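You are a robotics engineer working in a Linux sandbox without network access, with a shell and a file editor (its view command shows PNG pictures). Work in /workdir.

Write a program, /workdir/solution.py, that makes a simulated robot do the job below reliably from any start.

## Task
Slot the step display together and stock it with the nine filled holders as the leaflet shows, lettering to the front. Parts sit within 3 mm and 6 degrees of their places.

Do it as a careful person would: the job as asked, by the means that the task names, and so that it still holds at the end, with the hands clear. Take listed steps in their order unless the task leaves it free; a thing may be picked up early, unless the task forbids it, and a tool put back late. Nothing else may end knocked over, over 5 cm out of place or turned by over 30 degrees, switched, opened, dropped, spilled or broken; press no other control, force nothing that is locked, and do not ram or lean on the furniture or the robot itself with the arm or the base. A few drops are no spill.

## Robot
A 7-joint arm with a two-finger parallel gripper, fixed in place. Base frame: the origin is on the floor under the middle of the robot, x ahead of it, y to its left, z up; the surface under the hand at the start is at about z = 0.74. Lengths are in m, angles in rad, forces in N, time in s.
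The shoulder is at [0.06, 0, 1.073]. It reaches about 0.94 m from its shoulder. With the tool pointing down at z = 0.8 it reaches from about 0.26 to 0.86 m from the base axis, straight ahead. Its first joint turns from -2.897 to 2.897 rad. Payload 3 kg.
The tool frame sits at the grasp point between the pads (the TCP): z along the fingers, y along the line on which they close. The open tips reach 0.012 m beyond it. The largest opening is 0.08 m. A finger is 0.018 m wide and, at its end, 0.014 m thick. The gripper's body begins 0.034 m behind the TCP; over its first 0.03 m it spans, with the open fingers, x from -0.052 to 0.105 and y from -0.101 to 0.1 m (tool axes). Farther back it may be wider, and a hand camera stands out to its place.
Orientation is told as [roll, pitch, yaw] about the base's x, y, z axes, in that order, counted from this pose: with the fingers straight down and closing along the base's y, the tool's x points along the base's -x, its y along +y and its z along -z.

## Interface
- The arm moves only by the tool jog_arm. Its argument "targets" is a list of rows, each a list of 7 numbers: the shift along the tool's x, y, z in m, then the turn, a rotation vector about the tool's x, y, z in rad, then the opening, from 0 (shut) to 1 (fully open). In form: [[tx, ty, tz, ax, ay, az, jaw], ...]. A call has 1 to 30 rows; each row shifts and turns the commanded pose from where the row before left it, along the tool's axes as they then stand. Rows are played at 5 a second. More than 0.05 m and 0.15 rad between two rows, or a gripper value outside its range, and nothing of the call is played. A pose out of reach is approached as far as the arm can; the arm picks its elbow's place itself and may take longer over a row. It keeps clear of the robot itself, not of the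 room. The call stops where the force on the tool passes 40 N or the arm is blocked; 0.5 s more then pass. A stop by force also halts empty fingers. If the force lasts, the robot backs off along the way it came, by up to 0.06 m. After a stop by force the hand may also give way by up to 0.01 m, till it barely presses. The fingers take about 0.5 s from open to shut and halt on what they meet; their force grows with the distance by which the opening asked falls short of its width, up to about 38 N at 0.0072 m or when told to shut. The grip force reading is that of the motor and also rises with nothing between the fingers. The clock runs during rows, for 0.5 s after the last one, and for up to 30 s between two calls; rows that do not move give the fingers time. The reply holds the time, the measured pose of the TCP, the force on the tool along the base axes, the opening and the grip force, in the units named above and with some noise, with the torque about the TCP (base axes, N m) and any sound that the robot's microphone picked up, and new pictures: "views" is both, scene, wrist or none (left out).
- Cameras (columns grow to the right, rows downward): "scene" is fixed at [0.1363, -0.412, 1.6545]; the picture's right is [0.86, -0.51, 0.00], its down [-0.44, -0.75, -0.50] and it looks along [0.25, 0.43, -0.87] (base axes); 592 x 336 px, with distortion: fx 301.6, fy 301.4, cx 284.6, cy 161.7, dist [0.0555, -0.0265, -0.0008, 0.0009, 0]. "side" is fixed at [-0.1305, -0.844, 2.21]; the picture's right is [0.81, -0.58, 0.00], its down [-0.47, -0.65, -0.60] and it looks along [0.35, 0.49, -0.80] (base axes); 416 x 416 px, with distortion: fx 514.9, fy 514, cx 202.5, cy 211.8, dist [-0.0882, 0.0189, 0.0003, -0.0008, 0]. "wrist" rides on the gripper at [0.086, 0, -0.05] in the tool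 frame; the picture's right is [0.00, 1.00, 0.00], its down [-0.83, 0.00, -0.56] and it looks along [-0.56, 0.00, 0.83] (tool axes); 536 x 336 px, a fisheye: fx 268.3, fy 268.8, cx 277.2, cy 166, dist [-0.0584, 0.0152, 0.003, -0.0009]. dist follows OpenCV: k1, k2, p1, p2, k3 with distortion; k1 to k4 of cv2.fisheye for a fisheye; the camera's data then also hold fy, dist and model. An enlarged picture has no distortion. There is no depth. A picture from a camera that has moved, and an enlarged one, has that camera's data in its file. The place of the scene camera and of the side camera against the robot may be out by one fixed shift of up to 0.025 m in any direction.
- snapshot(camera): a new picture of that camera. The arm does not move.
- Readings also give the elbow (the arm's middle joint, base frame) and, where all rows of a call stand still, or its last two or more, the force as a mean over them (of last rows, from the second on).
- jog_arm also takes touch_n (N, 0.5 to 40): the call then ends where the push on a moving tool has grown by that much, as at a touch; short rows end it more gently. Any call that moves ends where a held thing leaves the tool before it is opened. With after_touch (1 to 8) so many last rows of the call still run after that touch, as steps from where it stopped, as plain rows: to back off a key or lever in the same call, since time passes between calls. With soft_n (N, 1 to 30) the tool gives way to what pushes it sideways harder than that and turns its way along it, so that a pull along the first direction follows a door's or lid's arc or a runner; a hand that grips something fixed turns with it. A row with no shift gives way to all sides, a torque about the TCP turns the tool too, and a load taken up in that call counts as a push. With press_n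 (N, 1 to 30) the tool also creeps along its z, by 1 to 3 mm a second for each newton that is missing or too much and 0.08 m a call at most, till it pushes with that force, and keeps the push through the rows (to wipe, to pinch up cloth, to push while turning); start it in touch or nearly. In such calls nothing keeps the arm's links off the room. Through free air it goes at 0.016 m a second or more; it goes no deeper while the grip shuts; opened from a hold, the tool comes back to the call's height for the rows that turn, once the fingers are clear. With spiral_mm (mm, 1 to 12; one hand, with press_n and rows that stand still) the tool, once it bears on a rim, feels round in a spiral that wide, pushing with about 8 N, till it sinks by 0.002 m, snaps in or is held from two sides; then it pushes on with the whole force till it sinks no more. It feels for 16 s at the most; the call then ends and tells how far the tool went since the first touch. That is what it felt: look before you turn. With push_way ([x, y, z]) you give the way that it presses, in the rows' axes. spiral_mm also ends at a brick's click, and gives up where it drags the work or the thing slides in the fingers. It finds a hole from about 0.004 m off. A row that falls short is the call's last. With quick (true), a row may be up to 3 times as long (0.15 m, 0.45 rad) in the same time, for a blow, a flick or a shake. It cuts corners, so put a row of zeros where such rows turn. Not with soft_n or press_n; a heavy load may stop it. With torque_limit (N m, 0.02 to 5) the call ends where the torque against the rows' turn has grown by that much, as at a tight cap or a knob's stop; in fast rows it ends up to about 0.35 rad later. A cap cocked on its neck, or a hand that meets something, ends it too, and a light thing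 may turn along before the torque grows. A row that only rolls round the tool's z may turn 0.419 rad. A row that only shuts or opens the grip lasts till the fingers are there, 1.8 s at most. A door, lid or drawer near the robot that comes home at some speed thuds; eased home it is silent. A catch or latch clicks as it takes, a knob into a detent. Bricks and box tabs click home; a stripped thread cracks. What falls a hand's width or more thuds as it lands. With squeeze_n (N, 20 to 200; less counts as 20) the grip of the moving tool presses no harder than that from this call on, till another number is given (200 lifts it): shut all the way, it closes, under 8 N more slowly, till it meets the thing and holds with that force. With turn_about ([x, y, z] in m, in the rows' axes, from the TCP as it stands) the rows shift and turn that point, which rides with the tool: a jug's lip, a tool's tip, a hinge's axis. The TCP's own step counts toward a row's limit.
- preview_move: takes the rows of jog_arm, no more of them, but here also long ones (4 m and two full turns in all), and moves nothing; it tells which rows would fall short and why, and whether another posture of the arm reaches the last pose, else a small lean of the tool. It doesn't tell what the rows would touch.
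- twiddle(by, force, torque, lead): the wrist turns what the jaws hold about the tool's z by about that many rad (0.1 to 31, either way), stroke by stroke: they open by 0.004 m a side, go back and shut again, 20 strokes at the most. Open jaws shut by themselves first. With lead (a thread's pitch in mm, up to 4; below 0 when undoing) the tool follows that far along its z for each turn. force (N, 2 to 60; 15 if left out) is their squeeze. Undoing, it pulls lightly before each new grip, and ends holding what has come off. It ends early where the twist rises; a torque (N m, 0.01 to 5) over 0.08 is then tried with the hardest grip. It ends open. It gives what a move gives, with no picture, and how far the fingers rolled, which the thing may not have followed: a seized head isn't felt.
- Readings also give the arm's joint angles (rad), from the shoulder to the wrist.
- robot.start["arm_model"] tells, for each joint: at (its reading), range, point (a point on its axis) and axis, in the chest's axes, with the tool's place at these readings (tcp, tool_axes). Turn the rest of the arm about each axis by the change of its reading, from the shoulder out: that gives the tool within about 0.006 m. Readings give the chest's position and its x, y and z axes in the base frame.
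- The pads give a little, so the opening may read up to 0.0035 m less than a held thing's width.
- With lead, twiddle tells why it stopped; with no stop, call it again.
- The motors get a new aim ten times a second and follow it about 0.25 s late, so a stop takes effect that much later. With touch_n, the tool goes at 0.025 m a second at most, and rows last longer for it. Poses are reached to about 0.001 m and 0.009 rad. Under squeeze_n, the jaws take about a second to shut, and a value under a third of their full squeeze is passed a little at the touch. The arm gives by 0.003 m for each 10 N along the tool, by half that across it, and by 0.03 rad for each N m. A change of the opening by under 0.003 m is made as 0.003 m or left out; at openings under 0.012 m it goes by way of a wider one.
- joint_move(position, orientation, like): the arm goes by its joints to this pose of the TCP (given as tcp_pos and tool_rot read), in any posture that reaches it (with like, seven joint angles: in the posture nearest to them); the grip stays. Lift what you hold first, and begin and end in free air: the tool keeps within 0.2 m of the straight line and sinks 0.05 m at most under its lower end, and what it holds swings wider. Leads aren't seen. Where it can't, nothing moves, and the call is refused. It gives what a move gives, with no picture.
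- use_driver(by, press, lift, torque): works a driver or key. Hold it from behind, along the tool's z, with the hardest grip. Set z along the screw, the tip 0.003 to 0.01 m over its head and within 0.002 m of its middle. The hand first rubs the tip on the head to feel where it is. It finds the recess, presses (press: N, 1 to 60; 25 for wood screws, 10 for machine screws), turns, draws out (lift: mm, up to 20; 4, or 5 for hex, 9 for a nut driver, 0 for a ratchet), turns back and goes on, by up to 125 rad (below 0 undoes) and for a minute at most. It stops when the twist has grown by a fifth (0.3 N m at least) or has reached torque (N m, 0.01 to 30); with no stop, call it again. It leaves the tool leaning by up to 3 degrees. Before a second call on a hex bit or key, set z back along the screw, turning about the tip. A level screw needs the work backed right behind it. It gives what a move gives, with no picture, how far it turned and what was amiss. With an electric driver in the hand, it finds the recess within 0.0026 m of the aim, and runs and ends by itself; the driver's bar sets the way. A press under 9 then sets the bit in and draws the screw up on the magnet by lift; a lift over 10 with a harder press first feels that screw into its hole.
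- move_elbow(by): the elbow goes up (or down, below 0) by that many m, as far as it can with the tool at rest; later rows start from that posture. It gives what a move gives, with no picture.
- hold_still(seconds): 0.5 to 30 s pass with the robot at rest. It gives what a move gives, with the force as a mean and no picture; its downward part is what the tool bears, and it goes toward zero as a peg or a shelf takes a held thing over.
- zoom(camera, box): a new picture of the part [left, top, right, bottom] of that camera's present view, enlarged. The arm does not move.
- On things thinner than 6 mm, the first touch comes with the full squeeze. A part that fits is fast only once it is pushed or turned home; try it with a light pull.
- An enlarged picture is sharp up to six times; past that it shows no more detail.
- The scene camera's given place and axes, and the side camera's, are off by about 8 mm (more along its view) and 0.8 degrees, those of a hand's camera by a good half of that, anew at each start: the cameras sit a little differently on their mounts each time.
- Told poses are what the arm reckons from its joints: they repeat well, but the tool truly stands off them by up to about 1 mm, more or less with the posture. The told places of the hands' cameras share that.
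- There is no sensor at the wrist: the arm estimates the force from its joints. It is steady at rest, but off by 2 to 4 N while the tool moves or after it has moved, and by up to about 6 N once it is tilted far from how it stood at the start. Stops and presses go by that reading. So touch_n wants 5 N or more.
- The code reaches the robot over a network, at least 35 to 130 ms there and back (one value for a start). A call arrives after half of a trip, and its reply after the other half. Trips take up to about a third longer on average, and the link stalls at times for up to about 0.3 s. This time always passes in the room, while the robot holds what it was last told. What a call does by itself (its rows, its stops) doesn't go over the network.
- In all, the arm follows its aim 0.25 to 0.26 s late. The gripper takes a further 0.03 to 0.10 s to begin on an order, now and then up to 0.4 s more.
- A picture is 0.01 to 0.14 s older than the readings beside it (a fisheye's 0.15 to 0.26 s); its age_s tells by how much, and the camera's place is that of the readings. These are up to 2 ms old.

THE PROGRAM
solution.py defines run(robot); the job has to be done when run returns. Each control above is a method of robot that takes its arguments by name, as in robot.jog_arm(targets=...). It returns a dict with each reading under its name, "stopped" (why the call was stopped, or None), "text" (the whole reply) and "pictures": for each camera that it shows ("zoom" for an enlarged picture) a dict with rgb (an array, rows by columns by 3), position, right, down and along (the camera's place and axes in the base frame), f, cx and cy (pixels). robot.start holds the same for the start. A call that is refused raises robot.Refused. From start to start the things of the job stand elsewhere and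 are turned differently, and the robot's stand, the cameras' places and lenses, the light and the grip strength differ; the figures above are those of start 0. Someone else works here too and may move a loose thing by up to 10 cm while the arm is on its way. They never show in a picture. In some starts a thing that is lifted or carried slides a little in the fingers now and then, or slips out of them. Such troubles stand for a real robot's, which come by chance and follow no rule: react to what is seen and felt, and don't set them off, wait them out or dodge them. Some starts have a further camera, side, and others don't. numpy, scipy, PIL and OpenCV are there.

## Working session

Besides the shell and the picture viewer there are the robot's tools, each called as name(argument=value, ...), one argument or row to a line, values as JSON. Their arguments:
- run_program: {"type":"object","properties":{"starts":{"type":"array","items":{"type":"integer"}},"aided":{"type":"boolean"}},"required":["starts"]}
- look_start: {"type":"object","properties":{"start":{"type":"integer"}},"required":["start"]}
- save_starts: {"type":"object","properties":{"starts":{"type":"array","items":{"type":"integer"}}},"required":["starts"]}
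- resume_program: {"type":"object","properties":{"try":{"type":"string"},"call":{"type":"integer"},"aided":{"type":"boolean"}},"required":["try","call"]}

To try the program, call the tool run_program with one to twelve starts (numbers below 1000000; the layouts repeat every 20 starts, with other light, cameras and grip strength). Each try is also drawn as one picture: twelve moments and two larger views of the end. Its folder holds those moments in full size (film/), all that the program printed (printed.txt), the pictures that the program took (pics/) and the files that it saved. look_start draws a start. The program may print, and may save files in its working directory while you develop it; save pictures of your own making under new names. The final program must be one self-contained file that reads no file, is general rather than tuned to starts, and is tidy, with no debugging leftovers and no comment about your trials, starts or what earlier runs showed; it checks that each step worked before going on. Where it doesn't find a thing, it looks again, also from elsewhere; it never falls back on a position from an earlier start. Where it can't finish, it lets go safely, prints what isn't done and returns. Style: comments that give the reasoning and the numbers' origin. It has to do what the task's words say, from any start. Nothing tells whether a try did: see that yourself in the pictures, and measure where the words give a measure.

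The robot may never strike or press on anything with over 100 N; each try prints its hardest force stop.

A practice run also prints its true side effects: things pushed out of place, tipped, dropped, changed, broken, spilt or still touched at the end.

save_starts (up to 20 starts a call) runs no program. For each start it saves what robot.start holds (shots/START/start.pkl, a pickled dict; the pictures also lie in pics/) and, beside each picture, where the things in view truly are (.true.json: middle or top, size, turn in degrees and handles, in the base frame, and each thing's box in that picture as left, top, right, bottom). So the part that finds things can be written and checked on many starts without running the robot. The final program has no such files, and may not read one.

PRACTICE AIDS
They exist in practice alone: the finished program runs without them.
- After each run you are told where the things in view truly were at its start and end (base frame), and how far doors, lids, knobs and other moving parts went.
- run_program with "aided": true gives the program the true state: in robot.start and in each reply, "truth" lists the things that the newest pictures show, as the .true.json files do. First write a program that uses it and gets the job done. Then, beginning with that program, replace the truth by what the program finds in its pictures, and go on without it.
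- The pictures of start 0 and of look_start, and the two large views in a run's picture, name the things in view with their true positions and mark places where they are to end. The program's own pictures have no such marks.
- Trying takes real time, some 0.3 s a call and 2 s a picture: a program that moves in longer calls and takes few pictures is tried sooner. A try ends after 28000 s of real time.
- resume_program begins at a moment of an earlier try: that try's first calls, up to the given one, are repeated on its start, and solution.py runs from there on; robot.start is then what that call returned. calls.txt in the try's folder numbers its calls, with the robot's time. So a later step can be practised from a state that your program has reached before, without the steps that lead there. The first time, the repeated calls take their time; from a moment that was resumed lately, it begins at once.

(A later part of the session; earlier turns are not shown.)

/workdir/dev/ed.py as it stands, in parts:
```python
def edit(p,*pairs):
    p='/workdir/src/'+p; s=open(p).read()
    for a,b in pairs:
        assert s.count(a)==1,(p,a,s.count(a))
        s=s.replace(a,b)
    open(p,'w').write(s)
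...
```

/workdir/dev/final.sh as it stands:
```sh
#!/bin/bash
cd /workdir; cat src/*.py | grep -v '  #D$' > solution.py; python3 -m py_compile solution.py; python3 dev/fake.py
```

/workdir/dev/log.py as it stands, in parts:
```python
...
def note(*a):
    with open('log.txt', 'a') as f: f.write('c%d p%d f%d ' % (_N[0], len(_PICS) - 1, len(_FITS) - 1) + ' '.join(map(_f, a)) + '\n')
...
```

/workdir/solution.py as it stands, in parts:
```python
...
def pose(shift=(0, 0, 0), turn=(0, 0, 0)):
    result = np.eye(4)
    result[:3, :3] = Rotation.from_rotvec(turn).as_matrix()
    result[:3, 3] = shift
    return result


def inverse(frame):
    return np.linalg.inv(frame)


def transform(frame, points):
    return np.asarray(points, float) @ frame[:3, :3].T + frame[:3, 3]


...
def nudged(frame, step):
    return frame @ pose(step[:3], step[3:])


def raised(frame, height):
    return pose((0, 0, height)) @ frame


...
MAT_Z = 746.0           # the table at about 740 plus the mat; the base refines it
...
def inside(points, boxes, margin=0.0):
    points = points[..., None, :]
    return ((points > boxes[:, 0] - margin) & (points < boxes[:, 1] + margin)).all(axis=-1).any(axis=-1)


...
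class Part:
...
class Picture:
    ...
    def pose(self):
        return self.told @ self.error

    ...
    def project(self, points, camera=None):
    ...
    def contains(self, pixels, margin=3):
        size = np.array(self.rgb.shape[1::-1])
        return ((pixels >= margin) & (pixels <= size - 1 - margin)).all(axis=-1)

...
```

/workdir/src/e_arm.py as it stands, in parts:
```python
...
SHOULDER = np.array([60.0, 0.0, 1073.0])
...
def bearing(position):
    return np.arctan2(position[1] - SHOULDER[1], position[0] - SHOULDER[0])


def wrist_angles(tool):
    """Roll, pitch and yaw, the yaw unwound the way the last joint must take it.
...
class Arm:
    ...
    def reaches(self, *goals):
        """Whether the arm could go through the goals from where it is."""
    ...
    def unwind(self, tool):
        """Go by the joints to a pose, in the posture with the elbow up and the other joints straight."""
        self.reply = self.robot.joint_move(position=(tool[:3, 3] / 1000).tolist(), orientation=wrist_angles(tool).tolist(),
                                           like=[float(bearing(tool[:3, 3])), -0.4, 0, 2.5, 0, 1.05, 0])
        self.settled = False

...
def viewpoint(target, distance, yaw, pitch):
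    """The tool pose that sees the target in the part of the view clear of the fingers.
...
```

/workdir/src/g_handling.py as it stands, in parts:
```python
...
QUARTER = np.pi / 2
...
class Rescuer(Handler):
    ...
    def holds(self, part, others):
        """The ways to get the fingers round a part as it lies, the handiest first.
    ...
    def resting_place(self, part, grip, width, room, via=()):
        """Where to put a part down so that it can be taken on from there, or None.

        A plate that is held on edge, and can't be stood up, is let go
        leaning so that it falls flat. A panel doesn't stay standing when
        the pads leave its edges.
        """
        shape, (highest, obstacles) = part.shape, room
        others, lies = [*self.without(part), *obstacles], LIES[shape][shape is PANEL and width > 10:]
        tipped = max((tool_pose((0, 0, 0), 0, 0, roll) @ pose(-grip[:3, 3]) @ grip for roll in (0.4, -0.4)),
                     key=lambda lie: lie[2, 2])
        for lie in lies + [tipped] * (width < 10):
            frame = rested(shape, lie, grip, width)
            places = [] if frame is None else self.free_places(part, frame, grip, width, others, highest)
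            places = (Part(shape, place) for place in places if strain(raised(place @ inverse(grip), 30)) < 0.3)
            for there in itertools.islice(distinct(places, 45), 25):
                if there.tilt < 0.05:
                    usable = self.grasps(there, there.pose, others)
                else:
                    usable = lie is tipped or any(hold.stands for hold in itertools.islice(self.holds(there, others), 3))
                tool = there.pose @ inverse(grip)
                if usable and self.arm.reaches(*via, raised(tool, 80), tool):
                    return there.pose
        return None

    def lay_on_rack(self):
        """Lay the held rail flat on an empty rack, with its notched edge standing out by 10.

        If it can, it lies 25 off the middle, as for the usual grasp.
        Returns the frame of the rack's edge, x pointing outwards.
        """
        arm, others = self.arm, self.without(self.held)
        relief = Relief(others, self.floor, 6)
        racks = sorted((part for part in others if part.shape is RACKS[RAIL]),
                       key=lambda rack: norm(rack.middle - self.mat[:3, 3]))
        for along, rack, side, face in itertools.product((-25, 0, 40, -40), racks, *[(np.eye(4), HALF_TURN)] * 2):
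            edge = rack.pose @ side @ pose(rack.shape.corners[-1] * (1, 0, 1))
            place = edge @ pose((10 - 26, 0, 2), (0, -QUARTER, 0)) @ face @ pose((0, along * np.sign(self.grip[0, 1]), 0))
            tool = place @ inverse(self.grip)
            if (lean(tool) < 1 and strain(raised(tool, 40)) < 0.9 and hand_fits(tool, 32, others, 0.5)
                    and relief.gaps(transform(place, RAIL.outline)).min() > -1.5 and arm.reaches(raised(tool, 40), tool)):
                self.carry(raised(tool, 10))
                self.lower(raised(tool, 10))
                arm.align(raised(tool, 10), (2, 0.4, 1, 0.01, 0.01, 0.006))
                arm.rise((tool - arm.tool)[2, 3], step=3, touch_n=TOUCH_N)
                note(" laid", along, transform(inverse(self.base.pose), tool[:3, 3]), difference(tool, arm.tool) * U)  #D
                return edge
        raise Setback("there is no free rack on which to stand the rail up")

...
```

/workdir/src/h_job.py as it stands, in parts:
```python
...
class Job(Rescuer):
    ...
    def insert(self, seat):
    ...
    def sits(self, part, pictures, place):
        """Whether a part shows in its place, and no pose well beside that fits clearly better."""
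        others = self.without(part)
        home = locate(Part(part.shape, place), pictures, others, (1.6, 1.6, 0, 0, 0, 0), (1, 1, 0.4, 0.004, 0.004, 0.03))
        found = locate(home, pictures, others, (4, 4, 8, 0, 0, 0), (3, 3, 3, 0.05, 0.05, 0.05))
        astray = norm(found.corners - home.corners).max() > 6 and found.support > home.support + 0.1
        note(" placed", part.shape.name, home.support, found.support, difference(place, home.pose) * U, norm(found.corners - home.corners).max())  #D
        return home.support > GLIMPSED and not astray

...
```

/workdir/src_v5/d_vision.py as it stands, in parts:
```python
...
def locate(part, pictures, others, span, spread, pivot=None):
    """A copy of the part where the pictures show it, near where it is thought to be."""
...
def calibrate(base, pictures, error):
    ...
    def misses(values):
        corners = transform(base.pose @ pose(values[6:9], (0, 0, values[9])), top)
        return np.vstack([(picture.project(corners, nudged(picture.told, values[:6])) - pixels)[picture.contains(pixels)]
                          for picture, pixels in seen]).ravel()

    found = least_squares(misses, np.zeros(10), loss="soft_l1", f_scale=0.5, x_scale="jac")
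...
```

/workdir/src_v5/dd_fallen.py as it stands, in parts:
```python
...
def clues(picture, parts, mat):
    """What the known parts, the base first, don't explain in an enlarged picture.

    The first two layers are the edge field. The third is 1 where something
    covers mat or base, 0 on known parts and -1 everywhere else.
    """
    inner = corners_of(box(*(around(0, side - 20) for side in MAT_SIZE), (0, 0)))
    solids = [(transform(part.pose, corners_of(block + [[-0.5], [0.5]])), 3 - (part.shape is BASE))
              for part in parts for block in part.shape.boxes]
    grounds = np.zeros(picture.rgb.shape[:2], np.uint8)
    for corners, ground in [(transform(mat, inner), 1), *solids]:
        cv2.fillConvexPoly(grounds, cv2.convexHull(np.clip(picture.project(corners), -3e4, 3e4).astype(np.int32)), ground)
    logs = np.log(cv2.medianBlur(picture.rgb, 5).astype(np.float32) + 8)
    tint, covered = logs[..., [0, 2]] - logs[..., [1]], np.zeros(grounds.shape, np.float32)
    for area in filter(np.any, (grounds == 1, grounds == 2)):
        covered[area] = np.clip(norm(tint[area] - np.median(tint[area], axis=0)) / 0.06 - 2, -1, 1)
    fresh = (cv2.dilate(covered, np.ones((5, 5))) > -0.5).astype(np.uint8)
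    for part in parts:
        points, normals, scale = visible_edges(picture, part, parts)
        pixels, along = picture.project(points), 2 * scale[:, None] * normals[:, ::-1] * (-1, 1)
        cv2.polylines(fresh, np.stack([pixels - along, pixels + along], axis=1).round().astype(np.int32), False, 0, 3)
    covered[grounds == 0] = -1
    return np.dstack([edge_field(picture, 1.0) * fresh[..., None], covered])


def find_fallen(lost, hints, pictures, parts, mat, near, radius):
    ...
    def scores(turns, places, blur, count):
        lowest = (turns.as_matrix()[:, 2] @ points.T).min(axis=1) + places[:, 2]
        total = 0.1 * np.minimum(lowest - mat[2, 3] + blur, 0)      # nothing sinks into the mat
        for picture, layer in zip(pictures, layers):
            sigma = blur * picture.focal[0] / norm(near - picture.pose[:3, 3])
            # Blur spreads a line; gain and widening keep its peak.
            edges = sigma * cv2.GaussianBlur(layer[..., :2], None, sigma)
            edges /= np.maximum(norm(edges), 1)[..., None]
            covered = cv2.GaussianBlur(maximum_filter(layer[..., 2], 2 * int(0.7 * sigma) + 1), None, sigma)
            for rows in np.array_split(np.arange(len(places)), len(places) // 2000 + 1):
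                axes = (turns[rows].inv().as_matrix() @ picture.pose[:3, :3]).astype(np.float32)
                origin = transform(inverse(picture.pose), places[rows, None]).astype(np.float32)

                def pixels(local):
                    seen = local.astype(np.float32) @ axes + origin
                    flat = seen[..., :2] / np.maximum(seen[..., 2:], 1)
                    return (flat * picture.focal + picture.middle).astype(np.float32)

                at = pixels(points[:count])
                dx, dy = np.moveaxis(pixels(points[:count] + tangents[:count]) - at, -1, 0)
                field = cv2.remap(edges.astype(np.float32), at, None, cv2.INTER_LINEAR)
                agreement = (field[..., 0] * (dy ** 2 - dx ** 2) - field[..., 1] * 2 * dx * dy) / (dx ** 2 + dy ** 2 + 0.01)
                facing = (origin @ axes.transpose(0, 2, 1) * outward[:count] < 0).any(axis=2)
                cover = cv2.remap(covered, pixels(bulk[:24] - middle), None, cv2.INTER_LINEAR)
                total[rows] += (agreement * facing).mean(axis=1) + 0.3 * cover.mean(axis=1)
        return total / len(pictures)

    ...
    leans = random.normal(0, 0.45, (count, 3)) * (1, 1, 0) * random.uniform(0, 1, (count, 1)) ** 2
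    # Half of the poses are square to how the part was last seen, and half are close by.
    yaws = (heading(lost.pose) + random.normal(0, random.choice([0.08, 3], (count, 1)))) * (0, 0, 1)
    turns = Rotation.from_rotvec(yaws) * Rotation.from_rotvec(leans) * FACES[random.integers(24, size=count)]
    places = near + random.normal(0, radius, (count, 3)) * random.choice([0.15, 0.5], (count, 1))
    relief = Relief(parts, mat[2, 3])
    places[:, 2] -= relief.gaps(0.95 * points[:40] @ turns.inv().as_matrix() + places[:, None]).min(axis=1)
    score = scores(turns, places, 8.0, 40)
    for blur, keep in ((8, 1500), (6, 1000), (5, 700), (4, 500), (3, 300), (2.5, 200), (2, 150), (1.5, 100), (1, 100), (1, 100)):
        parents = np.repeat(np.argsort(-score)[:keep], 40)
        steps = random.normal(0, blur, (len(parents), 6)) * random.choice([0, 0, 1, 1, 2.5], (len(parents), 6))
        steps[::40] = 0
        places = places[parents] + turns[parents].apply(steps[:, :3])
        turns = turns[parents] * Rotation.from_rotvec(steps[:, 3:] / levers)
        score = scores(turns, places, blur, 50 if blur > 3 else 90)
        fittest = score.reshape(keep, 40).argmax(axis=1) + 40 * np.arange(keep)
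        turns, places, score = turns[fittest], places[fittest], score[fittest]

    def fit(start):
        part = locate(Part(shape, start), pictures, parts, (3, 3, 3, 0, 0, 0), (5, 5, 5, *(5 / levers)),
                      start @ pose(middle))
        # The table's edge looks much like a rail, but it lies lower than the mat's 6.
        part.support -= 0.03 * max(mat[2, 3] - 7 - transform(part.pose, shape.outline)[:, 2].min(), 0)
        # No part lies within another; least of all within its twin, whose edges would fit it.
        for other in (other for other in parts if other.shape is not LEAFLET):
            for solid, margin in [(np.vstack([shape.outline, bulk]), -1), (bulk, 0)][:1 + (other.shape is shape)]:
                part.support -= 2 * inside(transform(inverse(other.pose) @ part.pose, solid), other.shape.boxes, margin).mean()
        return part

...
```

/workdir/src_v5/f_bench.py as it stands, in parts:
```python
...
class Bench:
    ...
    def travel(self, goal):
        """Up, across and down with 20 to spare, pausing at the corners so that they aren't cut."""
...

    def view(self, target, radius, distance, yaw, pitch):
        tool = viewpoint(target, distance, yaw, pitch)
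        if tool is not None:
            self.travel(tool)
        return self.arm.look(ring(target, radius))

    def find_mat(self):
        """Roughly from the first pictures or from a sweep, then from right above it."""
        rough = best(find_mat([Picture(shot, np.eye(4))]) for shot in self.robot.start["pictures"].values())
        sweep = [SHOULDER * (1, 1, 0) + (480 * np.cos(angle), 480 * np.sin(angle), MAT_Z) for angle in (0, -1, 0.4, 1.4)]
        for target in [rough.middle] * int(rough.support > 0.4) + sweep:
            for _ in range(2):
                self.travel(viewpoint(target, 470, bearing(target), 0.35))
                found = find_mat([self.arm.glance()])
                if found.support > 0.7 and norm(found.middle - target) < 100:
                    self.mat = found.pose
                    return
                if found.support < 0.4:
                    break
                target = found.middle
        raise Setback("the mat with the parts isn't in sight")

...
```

```bash
cd /workdir && python3 - <<'E'
import sys; sys.path.insert(0,'dev')
from ed import *
edit('d_vision.py',
 ('''        return np.vstack([(picture.project(corners, nudged(picture.told, values[:6])) - pixels)[picture.contains(pixels)]
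                          for picture, pixels in seen]).ravel()
''','''        return np.vstack([(view.project(corners, nudged(view.told, values[:6])) - pixels)[view.contains(pixels)]
                          for view, pixels in seen]).ravel()
'''))
edit('dd_fallen.py',
 ('''        cv2.fillConvexPoly(grounds, cv2.convexHull(np.clip(picture.project(corners), -3e4, 3e4).astype(np.int32)), ground)
''','''        pixels = np.clip(picture.project(corners), -3e4, 3e4).astype(np.int32)
        cv2.fillConvexPoly(grounds, cv2.convexHull(pixels), ground)
'''),
 ('''                agreement = (field[..., 0] * (dy ** 2 - dx ** 2) - field[..., 1] * 2 * dx * dy) / (dx ** 2 + dy ** 2 + 0.01)
''','''                agreement = field[..., 0] * (dy ** 2 - dx ** 2) - field[..., 1] * 2 * dx * dy
                agreement /= dx ** 2 + dy ** 2 + 0.01
'''),
 ('''    for blur, keep in ((8, 1500), (6, 1000), (5, 700), (4, 500), (3, 300), (2.5, 200), (2, 150), (1.5, 100), (1, 100), (1, 100)):
''','''    for blur, keep in zip((8, 6, 5, 4, 3, 2.5, 2, 1.5, 1, 1), (1500, 1000, 700, 500, 300, 200, 150, 100, 100, 100)):
'''),
 ('''            for solid, margin in [(np.vstack([shape.outline, bulk]), -1), (bulk, 0)][:1 + (other.shape is shape)]:
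                part.support -= 2 * inside(transform(inverse(other.pose) @ part.pose, solid), other.shape.boxes, margin).mean()
''','''            frame = inverse(other.pose) @ part.pose
            for solid, margin in [(np.vstack([shape.outline, bulk]), -1), (bulk, 0)][:1 + (other.shape is shape)]:
                part.support -= 2 * inside(transform(frame, solid), other.shape.boxes, margin).mean()
'''))
edit('e_arm.py',
 ('''        self.reply = self.robot.joint_move(position=(tool[:3, 3] / 1000).tolist(), orientation=wrist_angles(tool).tolist(),
''','''        self.reply = self.robot.joint_move(position=(tool[:3, 3] / 1000).tolist(),
                                           orientation=wrist_angles(tool).tolist(),
'''))
edit('f_bench.py',
 ('''        sweep = [SHOULDER * (1, 1, 0) + (480 * np.cos(angle), 480 * np.sin(angle), MAT_Z) for angle in (0, -1, 0.4, 1.4)]
''','''        sweep = [SHOULDER * (1, 1, 0) + (480 * np.cos(angle), 480 * np.sin(angle), MAT_Z)
                 for angle in (0, -1, 0.4, 1.4)]
'''),
 ('''                self.travel(viewpoint(target, 470, bearing(target), 0.35))
''','''                self.aim_at(target, 470, bearing(target), 0.35)
'''),
 ('''    def view(self, target, radius, distance, yaw, pitch):
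        tool = viewpoint(target, distance, yaw, pitch)
        if tool is not None:
            self.travel(tool)
''','''    def aim_at(self, target, distance, yaw, pitch):
        tool = viewpoint(target, distance, yaw, pitch)
        if tool is not None:
            self.travel(tool)

    def view(self, target, radius, distance, yaw, pitch):
        self.aim_at(target, distance, yaw, pitch)
'''))
edit('g_handling.py',
 ('''                    usable = lie is tipped or any(hold.stands for hold in itertools.islice(self.holds(there, others), 3))
''','''                    holds = itertools.islice(self.holds(there, others), 3)
                    usable = lie is tipped or any(hold.stands for hold in holds)
'''),
 ('''            place = edge @ pose((10 - 26, 0, 2), (0, -QUARTER, 0)) @ face @ pose((0, along * np.sign(self.grip[0, 1]), 0))
''','''            shift = pose((0, along * np.sign(self.grip[0, 1]), 0))
            place = edge @ pose((10 - 26, 0, 2), (0, -QUARTER, 0)) @ face @ shift
'''),
 ('''.min() > -1.5 and arm.reaches(raised(tool, 40), tool)):''','''.min() > -1.5
                    and arm.reaches(raised(tool, 40), tool)):'''))
edit('h_job.py',
 ('''        home = locate(Part(part.shape, place), pictures, others, (1.6, 1.6, 0, 0, 0, 0), (1, 1, 0.4, 0.004, 0.004, 0.03))
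''','''        home = locate(Part(part.shape, place), pictures, others,
                      (1.6, 1.6, 0, 0, 0, 0), (1, 1, 0.4, 0.004, 0.004, 0.03))
'''))
E
dev/final.sh; awk 'length>120' solution.py | wc -l; grep -c "note(\|#D\|open(" solution.py; cp -r src src_v6
```

```text
undefined set()
unused {'run'}
0
0
```

run_program(
  starts=[31000,31112,31213,31314,31415,31516,31617,31718,31819,31903,32007,32109],
)

```text
start 31000: the program ran to its end; ended at 1202 s after 646 calls; force stops 1, the hardest at 40 N; side effects: none; picture: runs/032_start31000/film.png
truly, at the start (base frame, m): stepped side panel middle [0.577, 0.296, 0.797], turned -180.0 degrees; stepped side panel middle [0.622, 0.296, 0.797], turned -180.0 degrees; name board middle [0.342, 0.034, 0.759], turned -90.0 degrees; pocket shelf middle [0.35, 0.302, 0.758], turned -90.0 degrees; filled gift holder middle [0.477, -0.228, 0.804], turned -92.0 degrees; filled gift holder middle [0.377, -0.146, 0.804], turned -85.0 degrees; filled gift holder middle [0.577, -0.31, 0.804], turned -78.0 degrees; notched rail middle [0.378, 0.034, 0.759], turned -90.0 degrees; pocket shelf middle [0.43, 0.302, 0.758], turned -90.0 degrees; filled gift holder middle [0.377, -0.31, 0.804], turned -96.0 degrees; filled gift holder middle [0.574, -0.163, 0.804], turned 3.0 degrees; filled gift holder middle [0.37, -0.235, 0.804], turned 178.0 degrees; notched rail middle [0.414, 0.034, 0.759], turned -90.0 degrees; pocket shelf middle [0.51, 0.302, 0.758], turned -90.0 degrees; filled gift holder middle [0.477, -0.31, 0.804], turned -100.0 degrees; filled gift holder middle [0.577, -0.228, 0.804], turned -93.0 degrees
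truly, at the end (base frame, m): stepped side panel middle [0.544, 0.127, 0.801], turned -90.0 degrees; stepped side panel middle [0.544, -0.059, 0.801], turned -90.0 degrees; name board middle [0.469, 0.034, 0.775], turned -90.0 degrees; pocket shelf middle [0.6, 0.034, 0.848], turned -90.0 degrees; filled gift holder middle [0.488, 0.035, 0.85], turned -90.0 degrees; filled gift holder middle [0.488, 0.093, 0.85], turned -90.0 degrees; filled gift holder middle [0.489, -0.023, 0.85], turned -90.0 degrees; notched rail middle [0.581, 0.034, 0.831], turned -90.0 degrees; pocket shelf middle [0.544, 0.034, 0.82], turned -90.0 degrees; filled gift holder middle [0.544, -0.024, 0.878], turned -90.0 degrees; filled gift holder middle [0.544, 0.092, 0.878], turned -90.0 degrees; filled gift holder middle [0.544, 0.034, 0.878], turned -90.0 degrees; notched rail middle [0.525, 0.034, 0.803], turned -90.0 degrees; pocket shelf middle [0.488, 0.034, 0.792], turned -90.0 degrees; filled gift holder middle [0.601, -0.023, 0.906], turned -90.0 degrees; filled gift holder middle [0.6, 0.035, 0.906], turned -90.0 degrees
Setback: stopped in row 4: the force on the tool passed its limit at 40 N (the readings are from after the stop)
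Done.

start 31112: the program ran to its end; ended at 1210 s after 631 calls; force stops 1, the hardest at 40 N; side effects: none; picture: runs/032_start31112/film.png
truly, at the start (base frame, m): stepped side panel middle [0.305, 0.653, 0.797], turned -135.0 degrees; stepped side panel middle [0.337, 0.684, 0.797], turned -135.0 degrees; name board middle [0.324, 0.301, 0.759], turned -45.0 degrees; pocket shelf middle [0.14, 0.496, 0.758], turned -45.0 degrees; filled gift holder middle [0.605, 0.212, 0.804], turned -47.0 degrees; filled gift holder middle [0.468, 0.211, 0.804], turned 121.0 degrees; filled gift holder middle [0.733, 0.224, 0.804], turned -33.0 degrees; notched rail middle [0.349, 0.327, 0.759], turned -45.0 degrees; pocket shelf middle [0.197, 0.553, 0.758], turned -45.0 degrees; filled gift holder middle [0.592, 0.083, 0.804], turned -51.0 degrees; filled gift holder middle [0.617, 0.34, 0.804], turned -44.0 degrees; filled gift holder middle [0.534, 0.141, 0.804], turned -37.0 degrees; notched rail middle [0.375, 0.352, 0.759], turned -45.0 degrees; pocket shelf middle [0.253, 0.61, 0.758], turned -45.0 degrees; filled gift holder middle [0.663, 0.154, 0.804], turned -55.0 degrees; filled gift holder middle [0.675, 0.282, 0.804], turned -48.0 degrees
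truly, at the end (base frame, m): stepped side panel middle [0.4, 0.51, 0.801], turned -45.0 degrees; stepped side panel middle [0.532, 0.378, 0.801], turned -45.0 degrees; name board middle [0.413, 0.391, 0.775], turned -45.0 degrees; pocket shelf middle [0.506, 0.484, 0.848], turned -45.0 degrees; filled gift holder middle [0.426, 0.405, 0.85], turned -45.0 degrees; filled gift holder middle [0.385, 0.446, 0.85], turned -45.0 degrees; filled gift holder middle [0.467, 0.363, 0.85], turned -45.0 degrees; notched rail middle [0.492, 0.47, 0.831], turned -45.0 degrees; pocket shelf middle [0.466, 0.444, 0.82], turned -45.0 degrees; filled gift holder middle [0.507, 0.403, 0.878], turned -45.0 degrees; filled gift holder middle [0.425, 0.485, 0.878], turned -45.0 degrees; filled gift holder middle [0.466, 0.445, 0.878], turned -45.0 degrees; notched rail middle [0.453, 0.431, 0.803], turned -45.0 degrees; pocket shelf middle [0.426, 0.405, 0.792], turned -45.0 degrees; filled gift holder middle [0.546, 0.443, 0.906], turned -45.0 degrees; filled gift holder middle [0.506, 0.484, 0.906], turned -45.0 degrees
Setback: stopped in row 2: the force on the tool passed its limit at 40 N (the readings are from after the stop)
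Done.

start 31213: the program ran to its end; ended at 1247 s after 641 calls; force stops 0; side effects: none; picture: runs/032_start31213/film.png
truly, at the start (base frame, m): stepped side panel middle [0.163, 0.653, 0.797], turned -135.0 degrees; stepped side panel middle [0.195, 0.684, 0.797], turned -135.0 degrees; name board middle [0.182, 0.301, 0.759], turned -45.0 degrees; pocket shelf middle [-0.001, 0.496, 0.758], turned -45.0 degrees; filled gift holder middle [0.461, 0.19, 0.804], turned 66.0 degrees; filled gift holder middle [0.335, 0.199, 0.804], turned -40.0 degrees; filled gift holder middle [0.588, 0.208, 0.804], turned -163.0 degrees; notched rail middle [0.208, 0.327, 0.759], turned -45.0 degrees; pocket shelf middle [0.055, 0.553, 0.758], turned -45.0 degrees; filled gift holder middle [0.451, 0.083, 0.804], turned -51.0 degrees; filled gift holder middle [0.494, 0.337, 0.804], turned -137.0 degrees; filled gift holder middle [0.393, 0.141, 0.804], turned -37.0 degrees; notched rail middle [0.233, 0.352, 0.759], turned -45.0 degrees; pocket shelf middle [0.112, 0.61, 0.758], turned -45.0 degrees; filled gift holder middle [0.521, 0.154, 0.804], turned -55.0 degrees; filled gift holder middle [0.534, 0.282, 0.804], turned -48.0 degrees
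truly, at the end (base frame, m): stepped side panel middle [0.259, 0.51, 0.801], turned -45.0 degrees; stepped side panel middle [0.391, 0.379, 0.801], turned -45.0 degrees; name board middle [0.272, 0.392, 0.775], turned -45.0 degrees; pocket shelf middle [0.364, 0.484, 0.848], turned -45.0 degrees; filled gift holder middle [0.326, 0.363, 0.85], turned -45.0 degrees; filled gift holder middle [0.244, 0.446, 0.85], turned -45.0 degrees; filled gift holder middle [0.286, 0.404, 0.85], turned -45.0 degrees; notched rail middle [0.351, 0.471, 0.831], turned -45.0 degrees; pocket shelf middle [0.325, 0.445, 0.82], turned -45.0 degrees; filled gift holder middle [0.366, 0.404, 0.878], turned -45.0 degrees; filled gift holder middle [0.284, 0.486, 0.878], turned -45.0 degrees; filled gift holder middle [0.325, 0.445, 0.878], turned -45.0 degrees; notched rail middle [0.312, 0.431, 0.803], turned -45.0 degrees; pocket shelf middle [0.285, 0.405, 0.792], turned -45.0 degrees; filled gift holder middle [0.406, 0.443, 0.906], turned -45.0 degrees; filled gift holder middle [0.364, 0.484, 0.906], turned -45.0 degrees
Setback: the place of the pink holder (front centre) isn't seen clearly
Done.

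start 31314: the program ran to its end; ended at 1169 s after 646 calls; force stops 0; side effects: none; picture: runs/032_start31314/film.png
truly, at the start (base frame, m): stepped side panel middle [0.199, 0.688, 0.797], turned -135.0 degrees; stepped side panel middle [0.231, 0.72, 0.797], turned -135.0 degrees; name board middle [0.218, 0.337, 0.759], turned -45.0 degrees; pocket shelf middle [0.034, 0.532, 0.758], turned -45.0 degrees; filled gift holder middle [0.499, 0.247, 0.804], turned -47.0 degrees; filled gift holder middle [0.382, 0.244, 0.804], turned -143.0 degrees; filled gift holder middle [0.61, 0.268, 0.804], turned 21.0 degrees; notched rail middle [0.243, 0.362, 0.759], turned -45.0 degrees; pocket shelf middle [0.091, 0.588, 0.758], turned -45.0 degrees; filled gift holder middle [0.486, 0.118, 0.804], turned -51.0 degrees; filled gift holder middle [0.511, 0.376, 0.804], turned -44.0 degrees; filled gift holder middle [0.428, 0.176, 0.804], turned -37.0 degrees; notched rail middle [0.269, 0.387, 0.759], turned -45.0 degrees; pocket shelf middle [0.147, 0.645, 0.758], turned -45.0 degrees; filled gift holder middle [0.557, 0.189, 0.804], turned -55.0 degrees; filled gift holder middle [0.569, 0.318, 0.804], turned -48.0 degrees
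truly, at the end (base frame, m): stepped side panel middle [0.295, 0.546, 0.801], turned -45.0 degrees; stepped side panel middle [0.426, 0.415, 0.801], turned -45.0 degrees; name board middle [0.308, 0.427, 0.775], turned -45.0 degrees; pocket shelf middle [0.4, 0.52, 0.848], turned -45.0 degrees; filled gift holder middle [0.321, 0.441, 0.85], turned -45.0 degrees; filled gift holder middle [0.28, 0.482, 0.85], turned -45.0 degrees; filled gift holder middle [0.361, 0.401, 0.85], turned -45.0 degrees; notched rail middle [0.387, 0.506, 0.831], turned -45.0 degrees; pocket shelf middle [0.361, 0.481, 0.82], turned -45.0 degrees; filled gift holder middle [0.402, 0.44, 0.878], turned -45.0 degrees; filled gift holder middle [0.32, 0.522, 0.878], turned -45.0 degrees; filled gift holder middle [0.36, 0.48, 0.878], turned -45.0 degrees; notched rail middle [0.347, 0.467, 0.803], turned -45.0 degrees; pocket shelf middle [0.321, 0.441, 0.792], turned -45.0 degrees; filled gift holder middle [0.441, 0.479, 0.906], turned -45.0 degrees; filled gift holder middle [0.399, 0.52, 0.906], turned -45.0 degrees
Setback: stopped in row 6: the held thing left the tool
Done.

start 31415: the program ran to its end; ended at 990 s after 562 calls; force stops 0; side effects: none; picture: runs/032_start31415/film.png
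truly, at the start (base frame, m): stepped side panel middle [0.305, 0.723, 0.797], turned -135.0 degrees; stepped side panel middle [0.337, 0.755, 0.797], turned -135.0 degrees; name board middle [0.324, 0.372, 0.759], turned -45.0 degrees; pocket shelf middle [0.14, 0.567, 0.758], turned -45.0 degrees; filled gift holder middle [0.605, 0.282, 0.804], turned -47.0 degrees; filled gift holder middle [0.47, 0.252, 0.804], turned -135.0 degrees; filled gift holder middle [0.733, 0.295, 0.804], turned -33.0 degrees; notched rail middle [0.349, 0.397, 0.759], turned -45.0 degrees; pocket shelf middle [0.197, 0.624, 0.758], turned -45.0 degrees; filled gift holder middle [0.592, 0.154, 0.804], turned -51.0 degrees; filled gift holder middle [0.62, 0.422, 0.804], turned 102.0 degrees; filled gift holder middle [0.534, 0.212, 0.804], turned -37.0 degrees; notched rail middle [0.375, 0.423, 0.759], turned -45.0 degrees; pocket shelf middle [0.253, 0.68, 0.758], turned -45.0 degrees; filled gift holder middle [0.663, 0.224, 0.804], turned -55.0 degrees; filled gift holder middle [0.668, 0.34, 0.804], turned -79.0 degrees
truly, at the end (base frame, m): stepped side panel middle [0.401, 0.581, 0.801], turned -45.0 degrees; stepped side panel middle [0.533, 0.449, 0.801], turned -45.0 degrees; name board middle [0.414, 0.462, 0.775], turned -45.0 degrees; pocket shelf middle [0.507, 0.554, 0.848], turned -45.0 degrees; filled gift holder middle [0.428, 0.475, 0.85], turned -45.0 degrees; filled gift holder middle [0.386, 0.517, 0.85], turned -45.0 degrees; filled gift holder middle [0.468, 0.435, 0.85], turned -45.0 degrees; notched rail middle [0.493, 0.541, 0.831], turned -45.0 degrees; pocket shelf middle [0.467, 0.515, 0.82], turned -45.0 degrees; filled gift holder middle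 [0.467, 0.515, 0.878], turned -45.0 degrees; filled gift holder middle [0.509, 0.473, 0.878], turned -45.0 degrees; filled gift holder middle [0.426, 0.556, 0.878], turned -45.0 degrees; notched rail middle [0.454, 0.502, 0.803], turned -45.0 degrees; pocket shelf middle [0.428, 0.475, 0.792], turned -45.0 degrees; filled gift holder middle [0.547, 0.514, 0.906], turned -45.0 degrees; filled gift holder middle [0.507, 0.555, 0.906], turned -45.0 degrees
Done.

start 31516: the program ran to its end; ended at 1609 s after 843 calls; force stops 1, the hardest at 40 N; side effects: none; picture: runs/032_start31516/film.png
truly, at the start (base frame, m): stepped side panel middle [0.677, 0.396, 0.797], turned 180.0 degrees; stepped side panel middle [0.722, 0.396, 0.797], turned 180.0 degrees; name board middle [0.442, 0.134, 0.759], turned -90.0 degrees; pocket shelf middle [0.45, 0.402, 0.758], turned -90.0 degrees; filled gift holder middle [0.577, -0.128, 0.804], turned -92.0 degrees; filled gift holder middle [0.48, -0.028, 0.804], turned 38.0 degrees; filled gift holder middle [0.677, -0.21, 0.804], turned -78.0 degrees; notched rail middle [0.478, 0.134, 0.759], turned -90.0 degrees; pocket shelf middle [0.53, 0.402, 0.758], turned -90.0 degrees; filled gift holder middle [0.494, -0.201, 0.804], turned -176.0 degrees; filled gift holder middle [0.677, -0.046, 0.804], turned -89.0 degrees; filled gift holder middle [0.477, -0.128, 0.804], turned -82.0 degrees; notched rail middle [0.514, 0.134, 0.759], turned -90.0 degrees; pocket shelf middle [0.61, 0.402, 0.758], turned -90.0 degrees; filled gift holder middle [0.577, -0.21, 0.804], turned -100.0 degrees; filled gift holder middle [0.677, -0.128, 0.804], turned -93.0 degrees
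truly, at the end (base frame, m): stepped side panel middle [0.644, 0.227, 0.801], turned -90.0 degrees; stepped side panel middle [0.644, 0.041, 0.801], turned -90.0 degrees; name board middle [0.569, 0.134, 0.775], turned -90.0 degrees; pocket shelf middle [0.7, 0.134, 0.848], turned -90.0 degrees; filled gift holder middle [0.588, 0.192, 0.85], turned -90.0 degrees; filled gift holder middle [0.589, 0.077, 0.85], turned -90.0 degrees; filled gift holder middle [0.588, 0.133, 0.85], turned -90.0 degrees; notched rail middle [0.681, 0.134, 0.831], turned -90.0 degrees; pocket shelf middle [0.644, 0.134, 0.82], turned -90.0 degrees; filled gift holder middle [0.644, 0.076, 0.878], turned -90.0 degrees; filled gift holder middle [0.643, 0.192, 0.878], turned -90.0 degrees; filled gift holder middle [0.644, 0.134, 0.878], turned -90.0 degrees; notched rail middle [0.625, 0.134, 0.803], turned -90.0 degrees; pocket shelf middle [0.588, 0.134, 0.792], turned -90.0 degrees; filled gift holder middle [0.699, 0.076, 0.906], turned -90.0 degrees; filled gift holder middle [0.699, 0.134, 0.906], turned -90.0 degrees
Setback: stopped in row 16: the held thing left the tool
Setback: stopped in row 1: the force on the tool passed its limit at 40 N (the readings are from after the stop)
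Setback: stopped in row 2: the held thing left the tool
Setback: stopped in row 4: the held thing left the tool
Done.

start 31617: the program ran to its end; ended at 974 s after 570 calls; force stops 0; side effects: none; picture: runs/032_start31617/film.png
truly, at the start (base frame, m): stepped side panel middle [0.577, 0.396, 0.797], turned -180.0 degrees; stepped side panel middle [0.622, 0.396, 0.797], turned -180.0 degrees; name board middle [0.342, 0.134, 0.759], turned -90.0 degrees; pocket shelf middle [0.35, 0.402, 0.758], turned -90.0 degrees; filled gift holder middle [0.477, -0.128, 0.804], turned -92.0 degrees; filled gift holder middle [0.377, -0.046, 0.804], turned -85.0 degrees; filled gift holder middle [0.587, -0.223, 0.804], turned -11.0 degrees; notched rail middle [0.378, 0.134, 0.759], turned -90.0 degrees; pocket shelf middle [0.43, 0.402, 0.758], turned -90.0 degrees; filled gift holder middle [0.377, -0.21, 0.804], turned -96.0 degrees; filled gift holder middle [0.577, -0.046, 0.804], turned -89.0 degrees; filled gift holder middle [0.377, -0.128, 0.804], turned -82.0 degrees; notched rail middle [0.414, 0.134, 0.759], turned -90.0 degrees; pocket shelf middle [0.51, 0.402, 0.758], turned -90.0 degrees; filled gift holder middle [0.477, -0.21, 0.804], turned -100.0 degrees; filled gift holder middle [0.577, -0.128, 0.804], turned -93.0 degrees
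truly, at the end (base frame, m): stepped side panel middle [0.544, 0.227, 0.801], turned -90.0 degrees; stepped side panel middle [0.544, 0.041, 0.801], turned -90.0 degrees; name board middle [0.469, 0.135, 0.775], turned -90.0 degrees; pocket shelf middle [0.6, 0.134, 0.848], turned -90.0 degrees; filled gift holder middle [0.489, 0.135, 0.85], turned -90.0 degrees; filled gift holder middle [0.489, 0.193, 0.85], turned -90.0 degrees; filled gift holder middle [0.488, 0.077, 0.85], turned -90.0 degrees; notched rail middle [0.581, 0.135, 0.831], turned -90.0 degrees; pocket shelf middle [0.544, 0.134, 0.82], turned -90.0 degrees; filled gift holder middle [0.544, 0.076, 0.878], turned -90.0 degrees; filled gift holder middle [0.544, 0.192, 0.878], turned -90.0 degrees; filled gift holder middle [0.544, 0.135, 0.878], turned -90.0 degrees; notched rail middle [0.525, 0.135, 0.803], turned -90.0 degrees; pocket shelf middle [0.489, 0.134, 0.792], turned -90.0 degrees; filled gift holder middle [0.6, 0.077, 0.906], turned -90.0 degrees; filled gift holder middle [0.6, 0.134, 0.906], turned -90.0 degrees
Done.

start 31718: the program ran to its end; ended at 965 s after 541 calls; force stops 0; side effects: none; picture: runs/032_start31718/film.png
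truly, at the start (base frame, m): stepped side panel middle [0.269, 0.688, 0.797], turned -135.0 degrees; stepped side panel middle [0.301, 0.72, 0.797], turned -135.0 degrees; name board middle [0.289, 0.337, 0.759], turned -45.0 degrees; pocket shelf middle [0.105, 0.532, 0.758], turned -45.0 degrees; filled gift holder middle [0.571, 0.23, 0.804], turned 149.0 degrees; filled gift holder middle [0.441, 0.234, 0.804], turned -40.0 degrees; filled gift holder middle [0.698, 0.26, 0.804], turned -33.0 degrees; notched rail middle [0.314, 0.362, 0.759], turned -45.0 degrees; pocket shelf middle [0.161, 0.588, 0.758], turned -45.0 degrees; filled gift holder middle [0.557, 0.118, 0.804], turned -51.0 degrees; filled gift holder middle [0.582, 0.376, 0.804], turned -44.0 degrees; filled gift holder middle [0.499, 0.176, 0.804], turned -37.0 degrees; notched rail middle [0.339, 0.387, 0.759], turned -45.0 degrees; pocket shelf middle [0.218, 0.645, 0.758], turned -45.0 degrees; filled gift holder middle [0.627, 0.189, 0.804], turned -55.0 degrees; filled gift holder middle [0.64, 0.318, 0.804], turned -48.0 degrees
truly, at the end (base frame, m): stepped side panel middle [0.366, 0.546, 0.801], turned -45.0 degrees; stepped side panel middle [0.497, 0.414, 0.801], turned -45.0 degrees; name board middle [0.379, 0.427, 0.775], turned -45.0 degrees; pocket shelf middle [0.471, 0.52, 0.848], turned -45.0 degrees; filled gift holder middle [0.393, 0.441, 0.85], turned -45.0 degrees; filled gift holder middle [0.351, 0.482, 0.85], turned -45.0 degrees; filled gift holder middle [0.433, 0.4, 0.85], turned -45.0 degrees; notched rail middle [0.458, 0.506, 0.831], turned -45.0 degrees; pocket shelf middle [0.432, 0.48, 0.82], turned -45.0 degrees; filled gift holder middle [0.473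, 0.439, 0.878], turned -45.0 degrees; filled gift holder middle [0.39, 0.521, 0.878], turned -45.0 degrees; filled gift holder middle [0.432, 0.48, 0.878], turned -45.0 degrees; notched rail middle [0.418, 0.467, 0.803], turned -45.0 degrees; pocket shelf middle [0.392, 0.441, 0.792], turned -45.0 degrees; filled gift holder middle [0.471, 0.52, 0.906], turned -45.0 degrees; filled gift holder middle [0.43, 0.561, 0.906], turned -45.0 degrees
Done.

start 31819: the program ran to its end; ended at 1007 s after 564 calls; force stops 0; side effects: none; picture: runs/032_start31819/film.png
truly, at the start (base frame, m): stepped side panel middle [0.199, 0.688, 0.797], turned -135.0 degrees; stepped side panel middle [0.231, 0.72, 0.797], turned -135.0 degrees; name board middle [0.218, 0.337, 0.759], turned -45.0 degrees; pocket shelf middle [0.034, 0.532, 0.758], turned -45.0 degrees; filled gift holder middle [0.501, 0.258, 0.804], turned 7.0 degrees; filled gift holder middle [0.37, 0.234, 0.804], turned -40.0 degrees; filled gift holder middle [0.627, 0.26, 0.804], turned -33.0 degrees; notched rail middle [0.243, 0.362, 0.759], turned -45.0 degrees; pocket shelf middle [0.091, 0.588, 0.758], turned -45.0 degrees; filled gift holder middle [0.497, 0.128, 0.804], turned 47.0 degrees; filled gift holder middle [0.511, 0.376, 0.804], turned -44.0 degrees; filled gift holder middle [0.428, 0.176, 0.804], turned -37.0 degrees; notched rail middle [0.269, 0.387, 0.759], turned -45.0 degrees; pocket shelf middle [0.147, 0.645, 0.758], turned -45.0 degrees; filled gift holder middle [0.557, 0.189, 0.804], turned -55.0 degrees; filled gift holder middle [0.582, 0.317, 0.804], turned 59.0 degrees
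truly, at the end (base frame, m): stepped side panel middle [0.295, 0.546, 0.801], turned -45.0 degrees; stepped side panel middle [0.427, 0.414, 0.801], turned -45.0 degrees; name board middle [0.308, 0.427, 0.775], turned -45.0 degrees; pocket shelf middle [0.401, 0.52, 0.848], turned -45.0 degrees; filled gift holder middle [0.322, 0.441, 0.85], turned -45.0 degrees; filled gift holder middle [0.28, 0.482, 0.85], turned -45.0 degrees; filled gift holder middle [0.362, 0.401, 0.85], turned -45.0 degrees; notched rail middle [0.387, 0.507, 0.831], turned -45.0 degrees; pocket shelf middle [0.361, 0.48, 0.82], turned -45.0 degrees; filled gift holder middle [0.402, 0.439, 0.878], turned -45.0 degrees; filled gift holder middle [0.32, 0.521, 0.878], turned -45.0 degrees; filled gift holder middle [0.361, 0.481, 0.878], turned -45.0 degrees; notched rail middle [0.348, 0.467, 0.803], turned -45.0 degrees; pocket shelf middle [0.321, 0.441, 0.792], turned -45.0 degrees; filled gift holder middle [0.4, 0.52, 0.906], turned -45.0 degrees; filled gift holder middle [0.442, 0.479, 0.906], turned -45.0 degrees
Done.

start 31903: the program ran to its end; ended at 950 s after 555 calls; force stops 0; side effects: none; picture: runs/032_start31903/film.png
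truly, at the start (base frame, m): stepped side panel middle [0.627, 0.296, 0.797], turned 180.0 degrees; stepped side panel middle [0.672, 0.296, 0.797], turned 180.0 degrees; name board middle [0.392, 0.034, 0.759], turned -90.0 degrees; pocket shelf middle [0.4, 0.302, 0.758], turned -90.0 degrees; filled gift holder middle [0.527, -0.228, 0.804], turned -92.0 degrees; filled gift holder middle [0.427, -0.146, 0.804], turned -85.0 degrees; filled gift holder middle [0.627, -0.31, 0.804], turned -78.0 degrees; notched rail middle [0.428, 0.034, 0.759], turned -90.0 degrees; pocket shelf middle [0.48, 0.302, 0.758], turned -90.0 degrees; filled gift holder middle [0.444, -0.311, 0.804], turned 140.0 degrees; filled gift holder middle [0.62, -0.14, 0.804], turned 78.0 degrees; filled gift holder middle [0.442, -0.211, 0.804], turned -91.0 degrees; notched rail middle [0.464, 0.034, 0.759], turned -90.0 degrees; pocket shelf middle [0.56, 0.302, 0.758], turned -90.0 degrees; filled gift holder middle [0.527, -0.31, 0.804], turned -100.0 degrees; filled gift holder middle [0.627, -0.228, 0.804], turned -93.0 degrees
truly, at the end (base frame, m): stepped side panel middle [0.594, 0.127, 0.801], turned -90.0 degrees; stepped side panel middle [0.594, -0.059, 0.801], turned -90.0 degrees; name board middle [0.519, 0.034, 0.775], turned -90.0 degrees; pocket shelf middle [0.65, 0.034, 0.848], turned -90.0 degrees; filled gift holder middle [0.538, 0.035, 0.85], turned -90.0 degrees; filled gift holder middle [0.539, 0.093, 0.85], turned -90.0 degrees; filled gift holder middle [0.538, -0.023, 0.85], turned -90.0 degrees; notched rail middle [0.631, 0.035, 0.831], turned -90.0 degrees; pocket shelf middle [0.594, 0.034, 0.82], turned -90.0 degrees; filled gift holder middle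 [0.595, 0.035, 0.878], turned -90.0 degrees; filled gift holder middle [0.595, -0.024, 0.878], turned -90.0 degrees; filled gift holder middle [0.594, 0.092, 0.878], turned -90.0 degrees; notched rail middle [0.575, 0.034, 0.803], turned -90.0 degrees; pocket shelf middle [0.538, 0.035, 0.792], turned -90.0 degrees; filled gift holder middle [0.651, -0.024, 0.906], turned -90.0 degrees; filled gift holder middle [0.651, 0.034, 0.906], turned -90.0 degrees
Done.

start 32007: the program ran to its end; ended at 946 s after 543 calls; force stops 0; side effects: none; picture: runs/032_start32007/film.png
truly, at the start (base frame, m): stepped side panel middle [0.163, 0.723, 0.797], turned -135.0 degrees; stepped side panel middle [0.195, 0.755, 0.797], turned -135.0 degrees; name board middle [0.182, 0.372, 0.759], turned -45.0 degrees; pocket shelf middle [-0.001, 0.567, 0.758], turned -45.0 degrees; filled gift holder middle [0.477, 0.295, 0.804], turned 38.0 degrees; filled gift holder middle [0.335, 0.27, 0.804], turned -40.0 degrees; filled gift holder middle [0.609, 0.295, 0.804], turned -77.0 degrees; notched rail middle [0.208, 0.397, 0.759], turned -45.0 degrees; pocket shelf middle [0.055, 0.624, 0.758], turned -45.0 degrees; filled gift holder middle [0.435, 0.143, 0.804], turned 157.0 degrees; filled gift holder middle [0.476, 0.411, 0.804], turned -44.0 degrees; filled gift holder middle [0.393, 0.212, 0.804], turned -37.0 degrees; notched rail middle [0.233, 0.423, 0.759], turned -45.0 degrees; pocket shelf middle [0.112, 0.68, 0.758], turned -45.0 degrees; filled gift holder middle [0.521, 0.224, 0.804], turned -55.0 degrees; filled gift holder middle [0.534, 0.353, 0.804], turned -48.0 degrees
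truly, at the end (base frame, m): stepped side panel middle [0.26, 0.581, 0.801], turned -45.0 degrees; stepped side panel middle [0.391, 0.449, 0.801], turned -45.0 degrees; name board middle [0.272, 0.462, 0.775], turned -45.0 degrees; pocket shelf middle [0.365, 0.555, 0.848], turned -45.0 degrees; filled gift holder middle [0.286, 0.475, 0.85], turned -45.0 degrees; filled gift holder middle [0.245, 0.517, 0.85], turned -45.0 degrees; filled gift holder middle [0.327, 0.435, 0.85], turned -45.0 degrees; notched rail middle [0.352, 0.541, 0.831], turned -45.0 degrees; pocket shelf middle [0.325, 0.515, 0.82], turned -45.0 degrees; filled gift holder middle [0.367, 0.474, 0.878], turned -45.0 degrees; filled gift holder middle [0.284, 0.556, 0.878], turned -45.0 degrees; filled gift holder middle [0.326, 0.515, 0.878], turned -45.0 degrees; notched rail middle [0.312, 0.502, 0.803], turned -45.0 degrees; pocket shelf middle [0.286, 0.476, 0.792], turned -45.0 degrees; filled gift holder middle [0.406, 0.514, 0.906], turned -45.0 degrees; filled gift holder middle [0.365, 0.555, 0.906], turned -45.0 degrees
Done.

start 32109: the program ran to its end; ended at 1310 s after 681 calls; force stops 0; side effects: none; picture: runs/032_start32109/film.png
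truly, at the start (base frame, m): stepped side panel middle [0.234, 0.794, 0.797], turned -135.0 degrees; stepped side panel middle [0.266, 0.826, 0.797], turned -135.0 degrees; name board middle [0.253, 0.443, 0.759], turned -45.0 degrees; pocket shelf middle [0.069, 0.638, 0.758], turned -45.0 degrees; filled gift holder middle [0.534, 0.353, 0.804], turned -47.0 degrees; filled gift holder middle [0.42, 0.351, 0.804], turned -88.0 degrees; filled gift holder middle [0.661, 0.352, 0.804], turned -66.0 degrees; notched rail middle [0.279, 0.468, 0.759], turned -45.0 degrees; pocket shelf middle [0.126, 0.694, 0.758], turned -45.0 degrees; filled gift holder middle [0.521, 0.224, 0.804], turned -51.0 degrees; filled gift holder middle [0.536, 0.492, 0.804], turned -138.0 degrees; filled gift holder middle [0.463, 0.282, 0.804], turned -37.0 degrees; notched rail middle [0.304, 0.494, 0.759], turned -45.0 degrees; pocket shelf middle [0.182, 0.751, 0.758], turned -45.0 degrees; filled gift holder middle [0.592, 0.295, 0.804], turned -55.0 degrees; filled gift holder middle [0.605, 0.424, 0.804], turned -48.0 degrees
truly, at the end (base frame, m): stepped side panel middle [0.33, 0.651, 0.801], turned -45.0 degrees; stepped side panel middle [0.461, 0.52, 0.801], turned -45.0 degrees; name board middle [0.343, 0.532, 0.775], turned -45.0 degrees; pocket shelf middle [0.435, 0.625, 0.848], turned -45.0 degrees; filled gift holder middle [0.356, 0.546, 0.85], turned -45.0 degrees; filled gift holder middle [0.315, 0.587, 0.85], turned -45.0 degrees; filled gift holder middle [0.397, 0.505, 0.85], turned -45.0 degrees; notched rail middle [0.422, 0.612, 0.831], turned -45.0 degrees; pocket shelf middle [0.396, 0.586, 0.82], turned -45.0 degrees; filled gift holder middle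 [0.437, 0.544, 0.878], turned -45.0 degrees; filled gift holder middle [0.355, 0.627, 0.878], turned -45.0 degrees; filled gift holder middle [0.395, 0.585, 0.878], turned -45.0 degrees; notched rail middle [0.382, 0.572, 0.803], turned -45.0 degrees; pocket shelf middle [0.356, 0.546, 0.792], turned -45.0 degrees; filled gift holder middle [0.476, 0.584, 0.906], turned -45.0 degrees; filled gift holder middle [0.435, 0.625, 0.906], turned -45.0 degrees
Setback: stopped in row 1: the held thing left the tool
Done.
```

```bash
cd /workdir; ls runs/032_start31000 runs/032_start31000/film; ls runs/032_start31000/pics | head -6; ls runs/032_start31000/pics | wc -l; for s in 31000 31112 31213 31314 31516 32109; do echo "#$s"; grep -v "s jog_arm$\|hold_still$\|zoom$\|snapshot$" runs/032_start$s/calls.txt | cut -c1-110 | grep -v preview; done
```

```text
runs/032_start31000:
calls.txt
film
film.png
pics
printed.txt
solution.py

runs/032_start31000/film:
00_0s.png
01_47s.png
02_105s.png
03_155s.png
04_223s.png
05_278s.png
06_391s.png
07_484s.png
08_689s.png
09_963s.png
10_1071s.png
11_1202s.png
000_scene.json
000_scene.png
000_side.json
000_side.png
000_wrist.json
000_wrist.png
284
#31000
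277 494.9 s joint_move
#31112
247 444.4 s joint_move
#31213
557 1058.7 s joint_move
#31314
510 886.4 s joint_move
#31516
217 362.5 s joint_move
309 566.2 s joint_move
600 1087.4 s joint_move
695 1303.2 s joint_move
#32109
412 789.8 s joint_move
```

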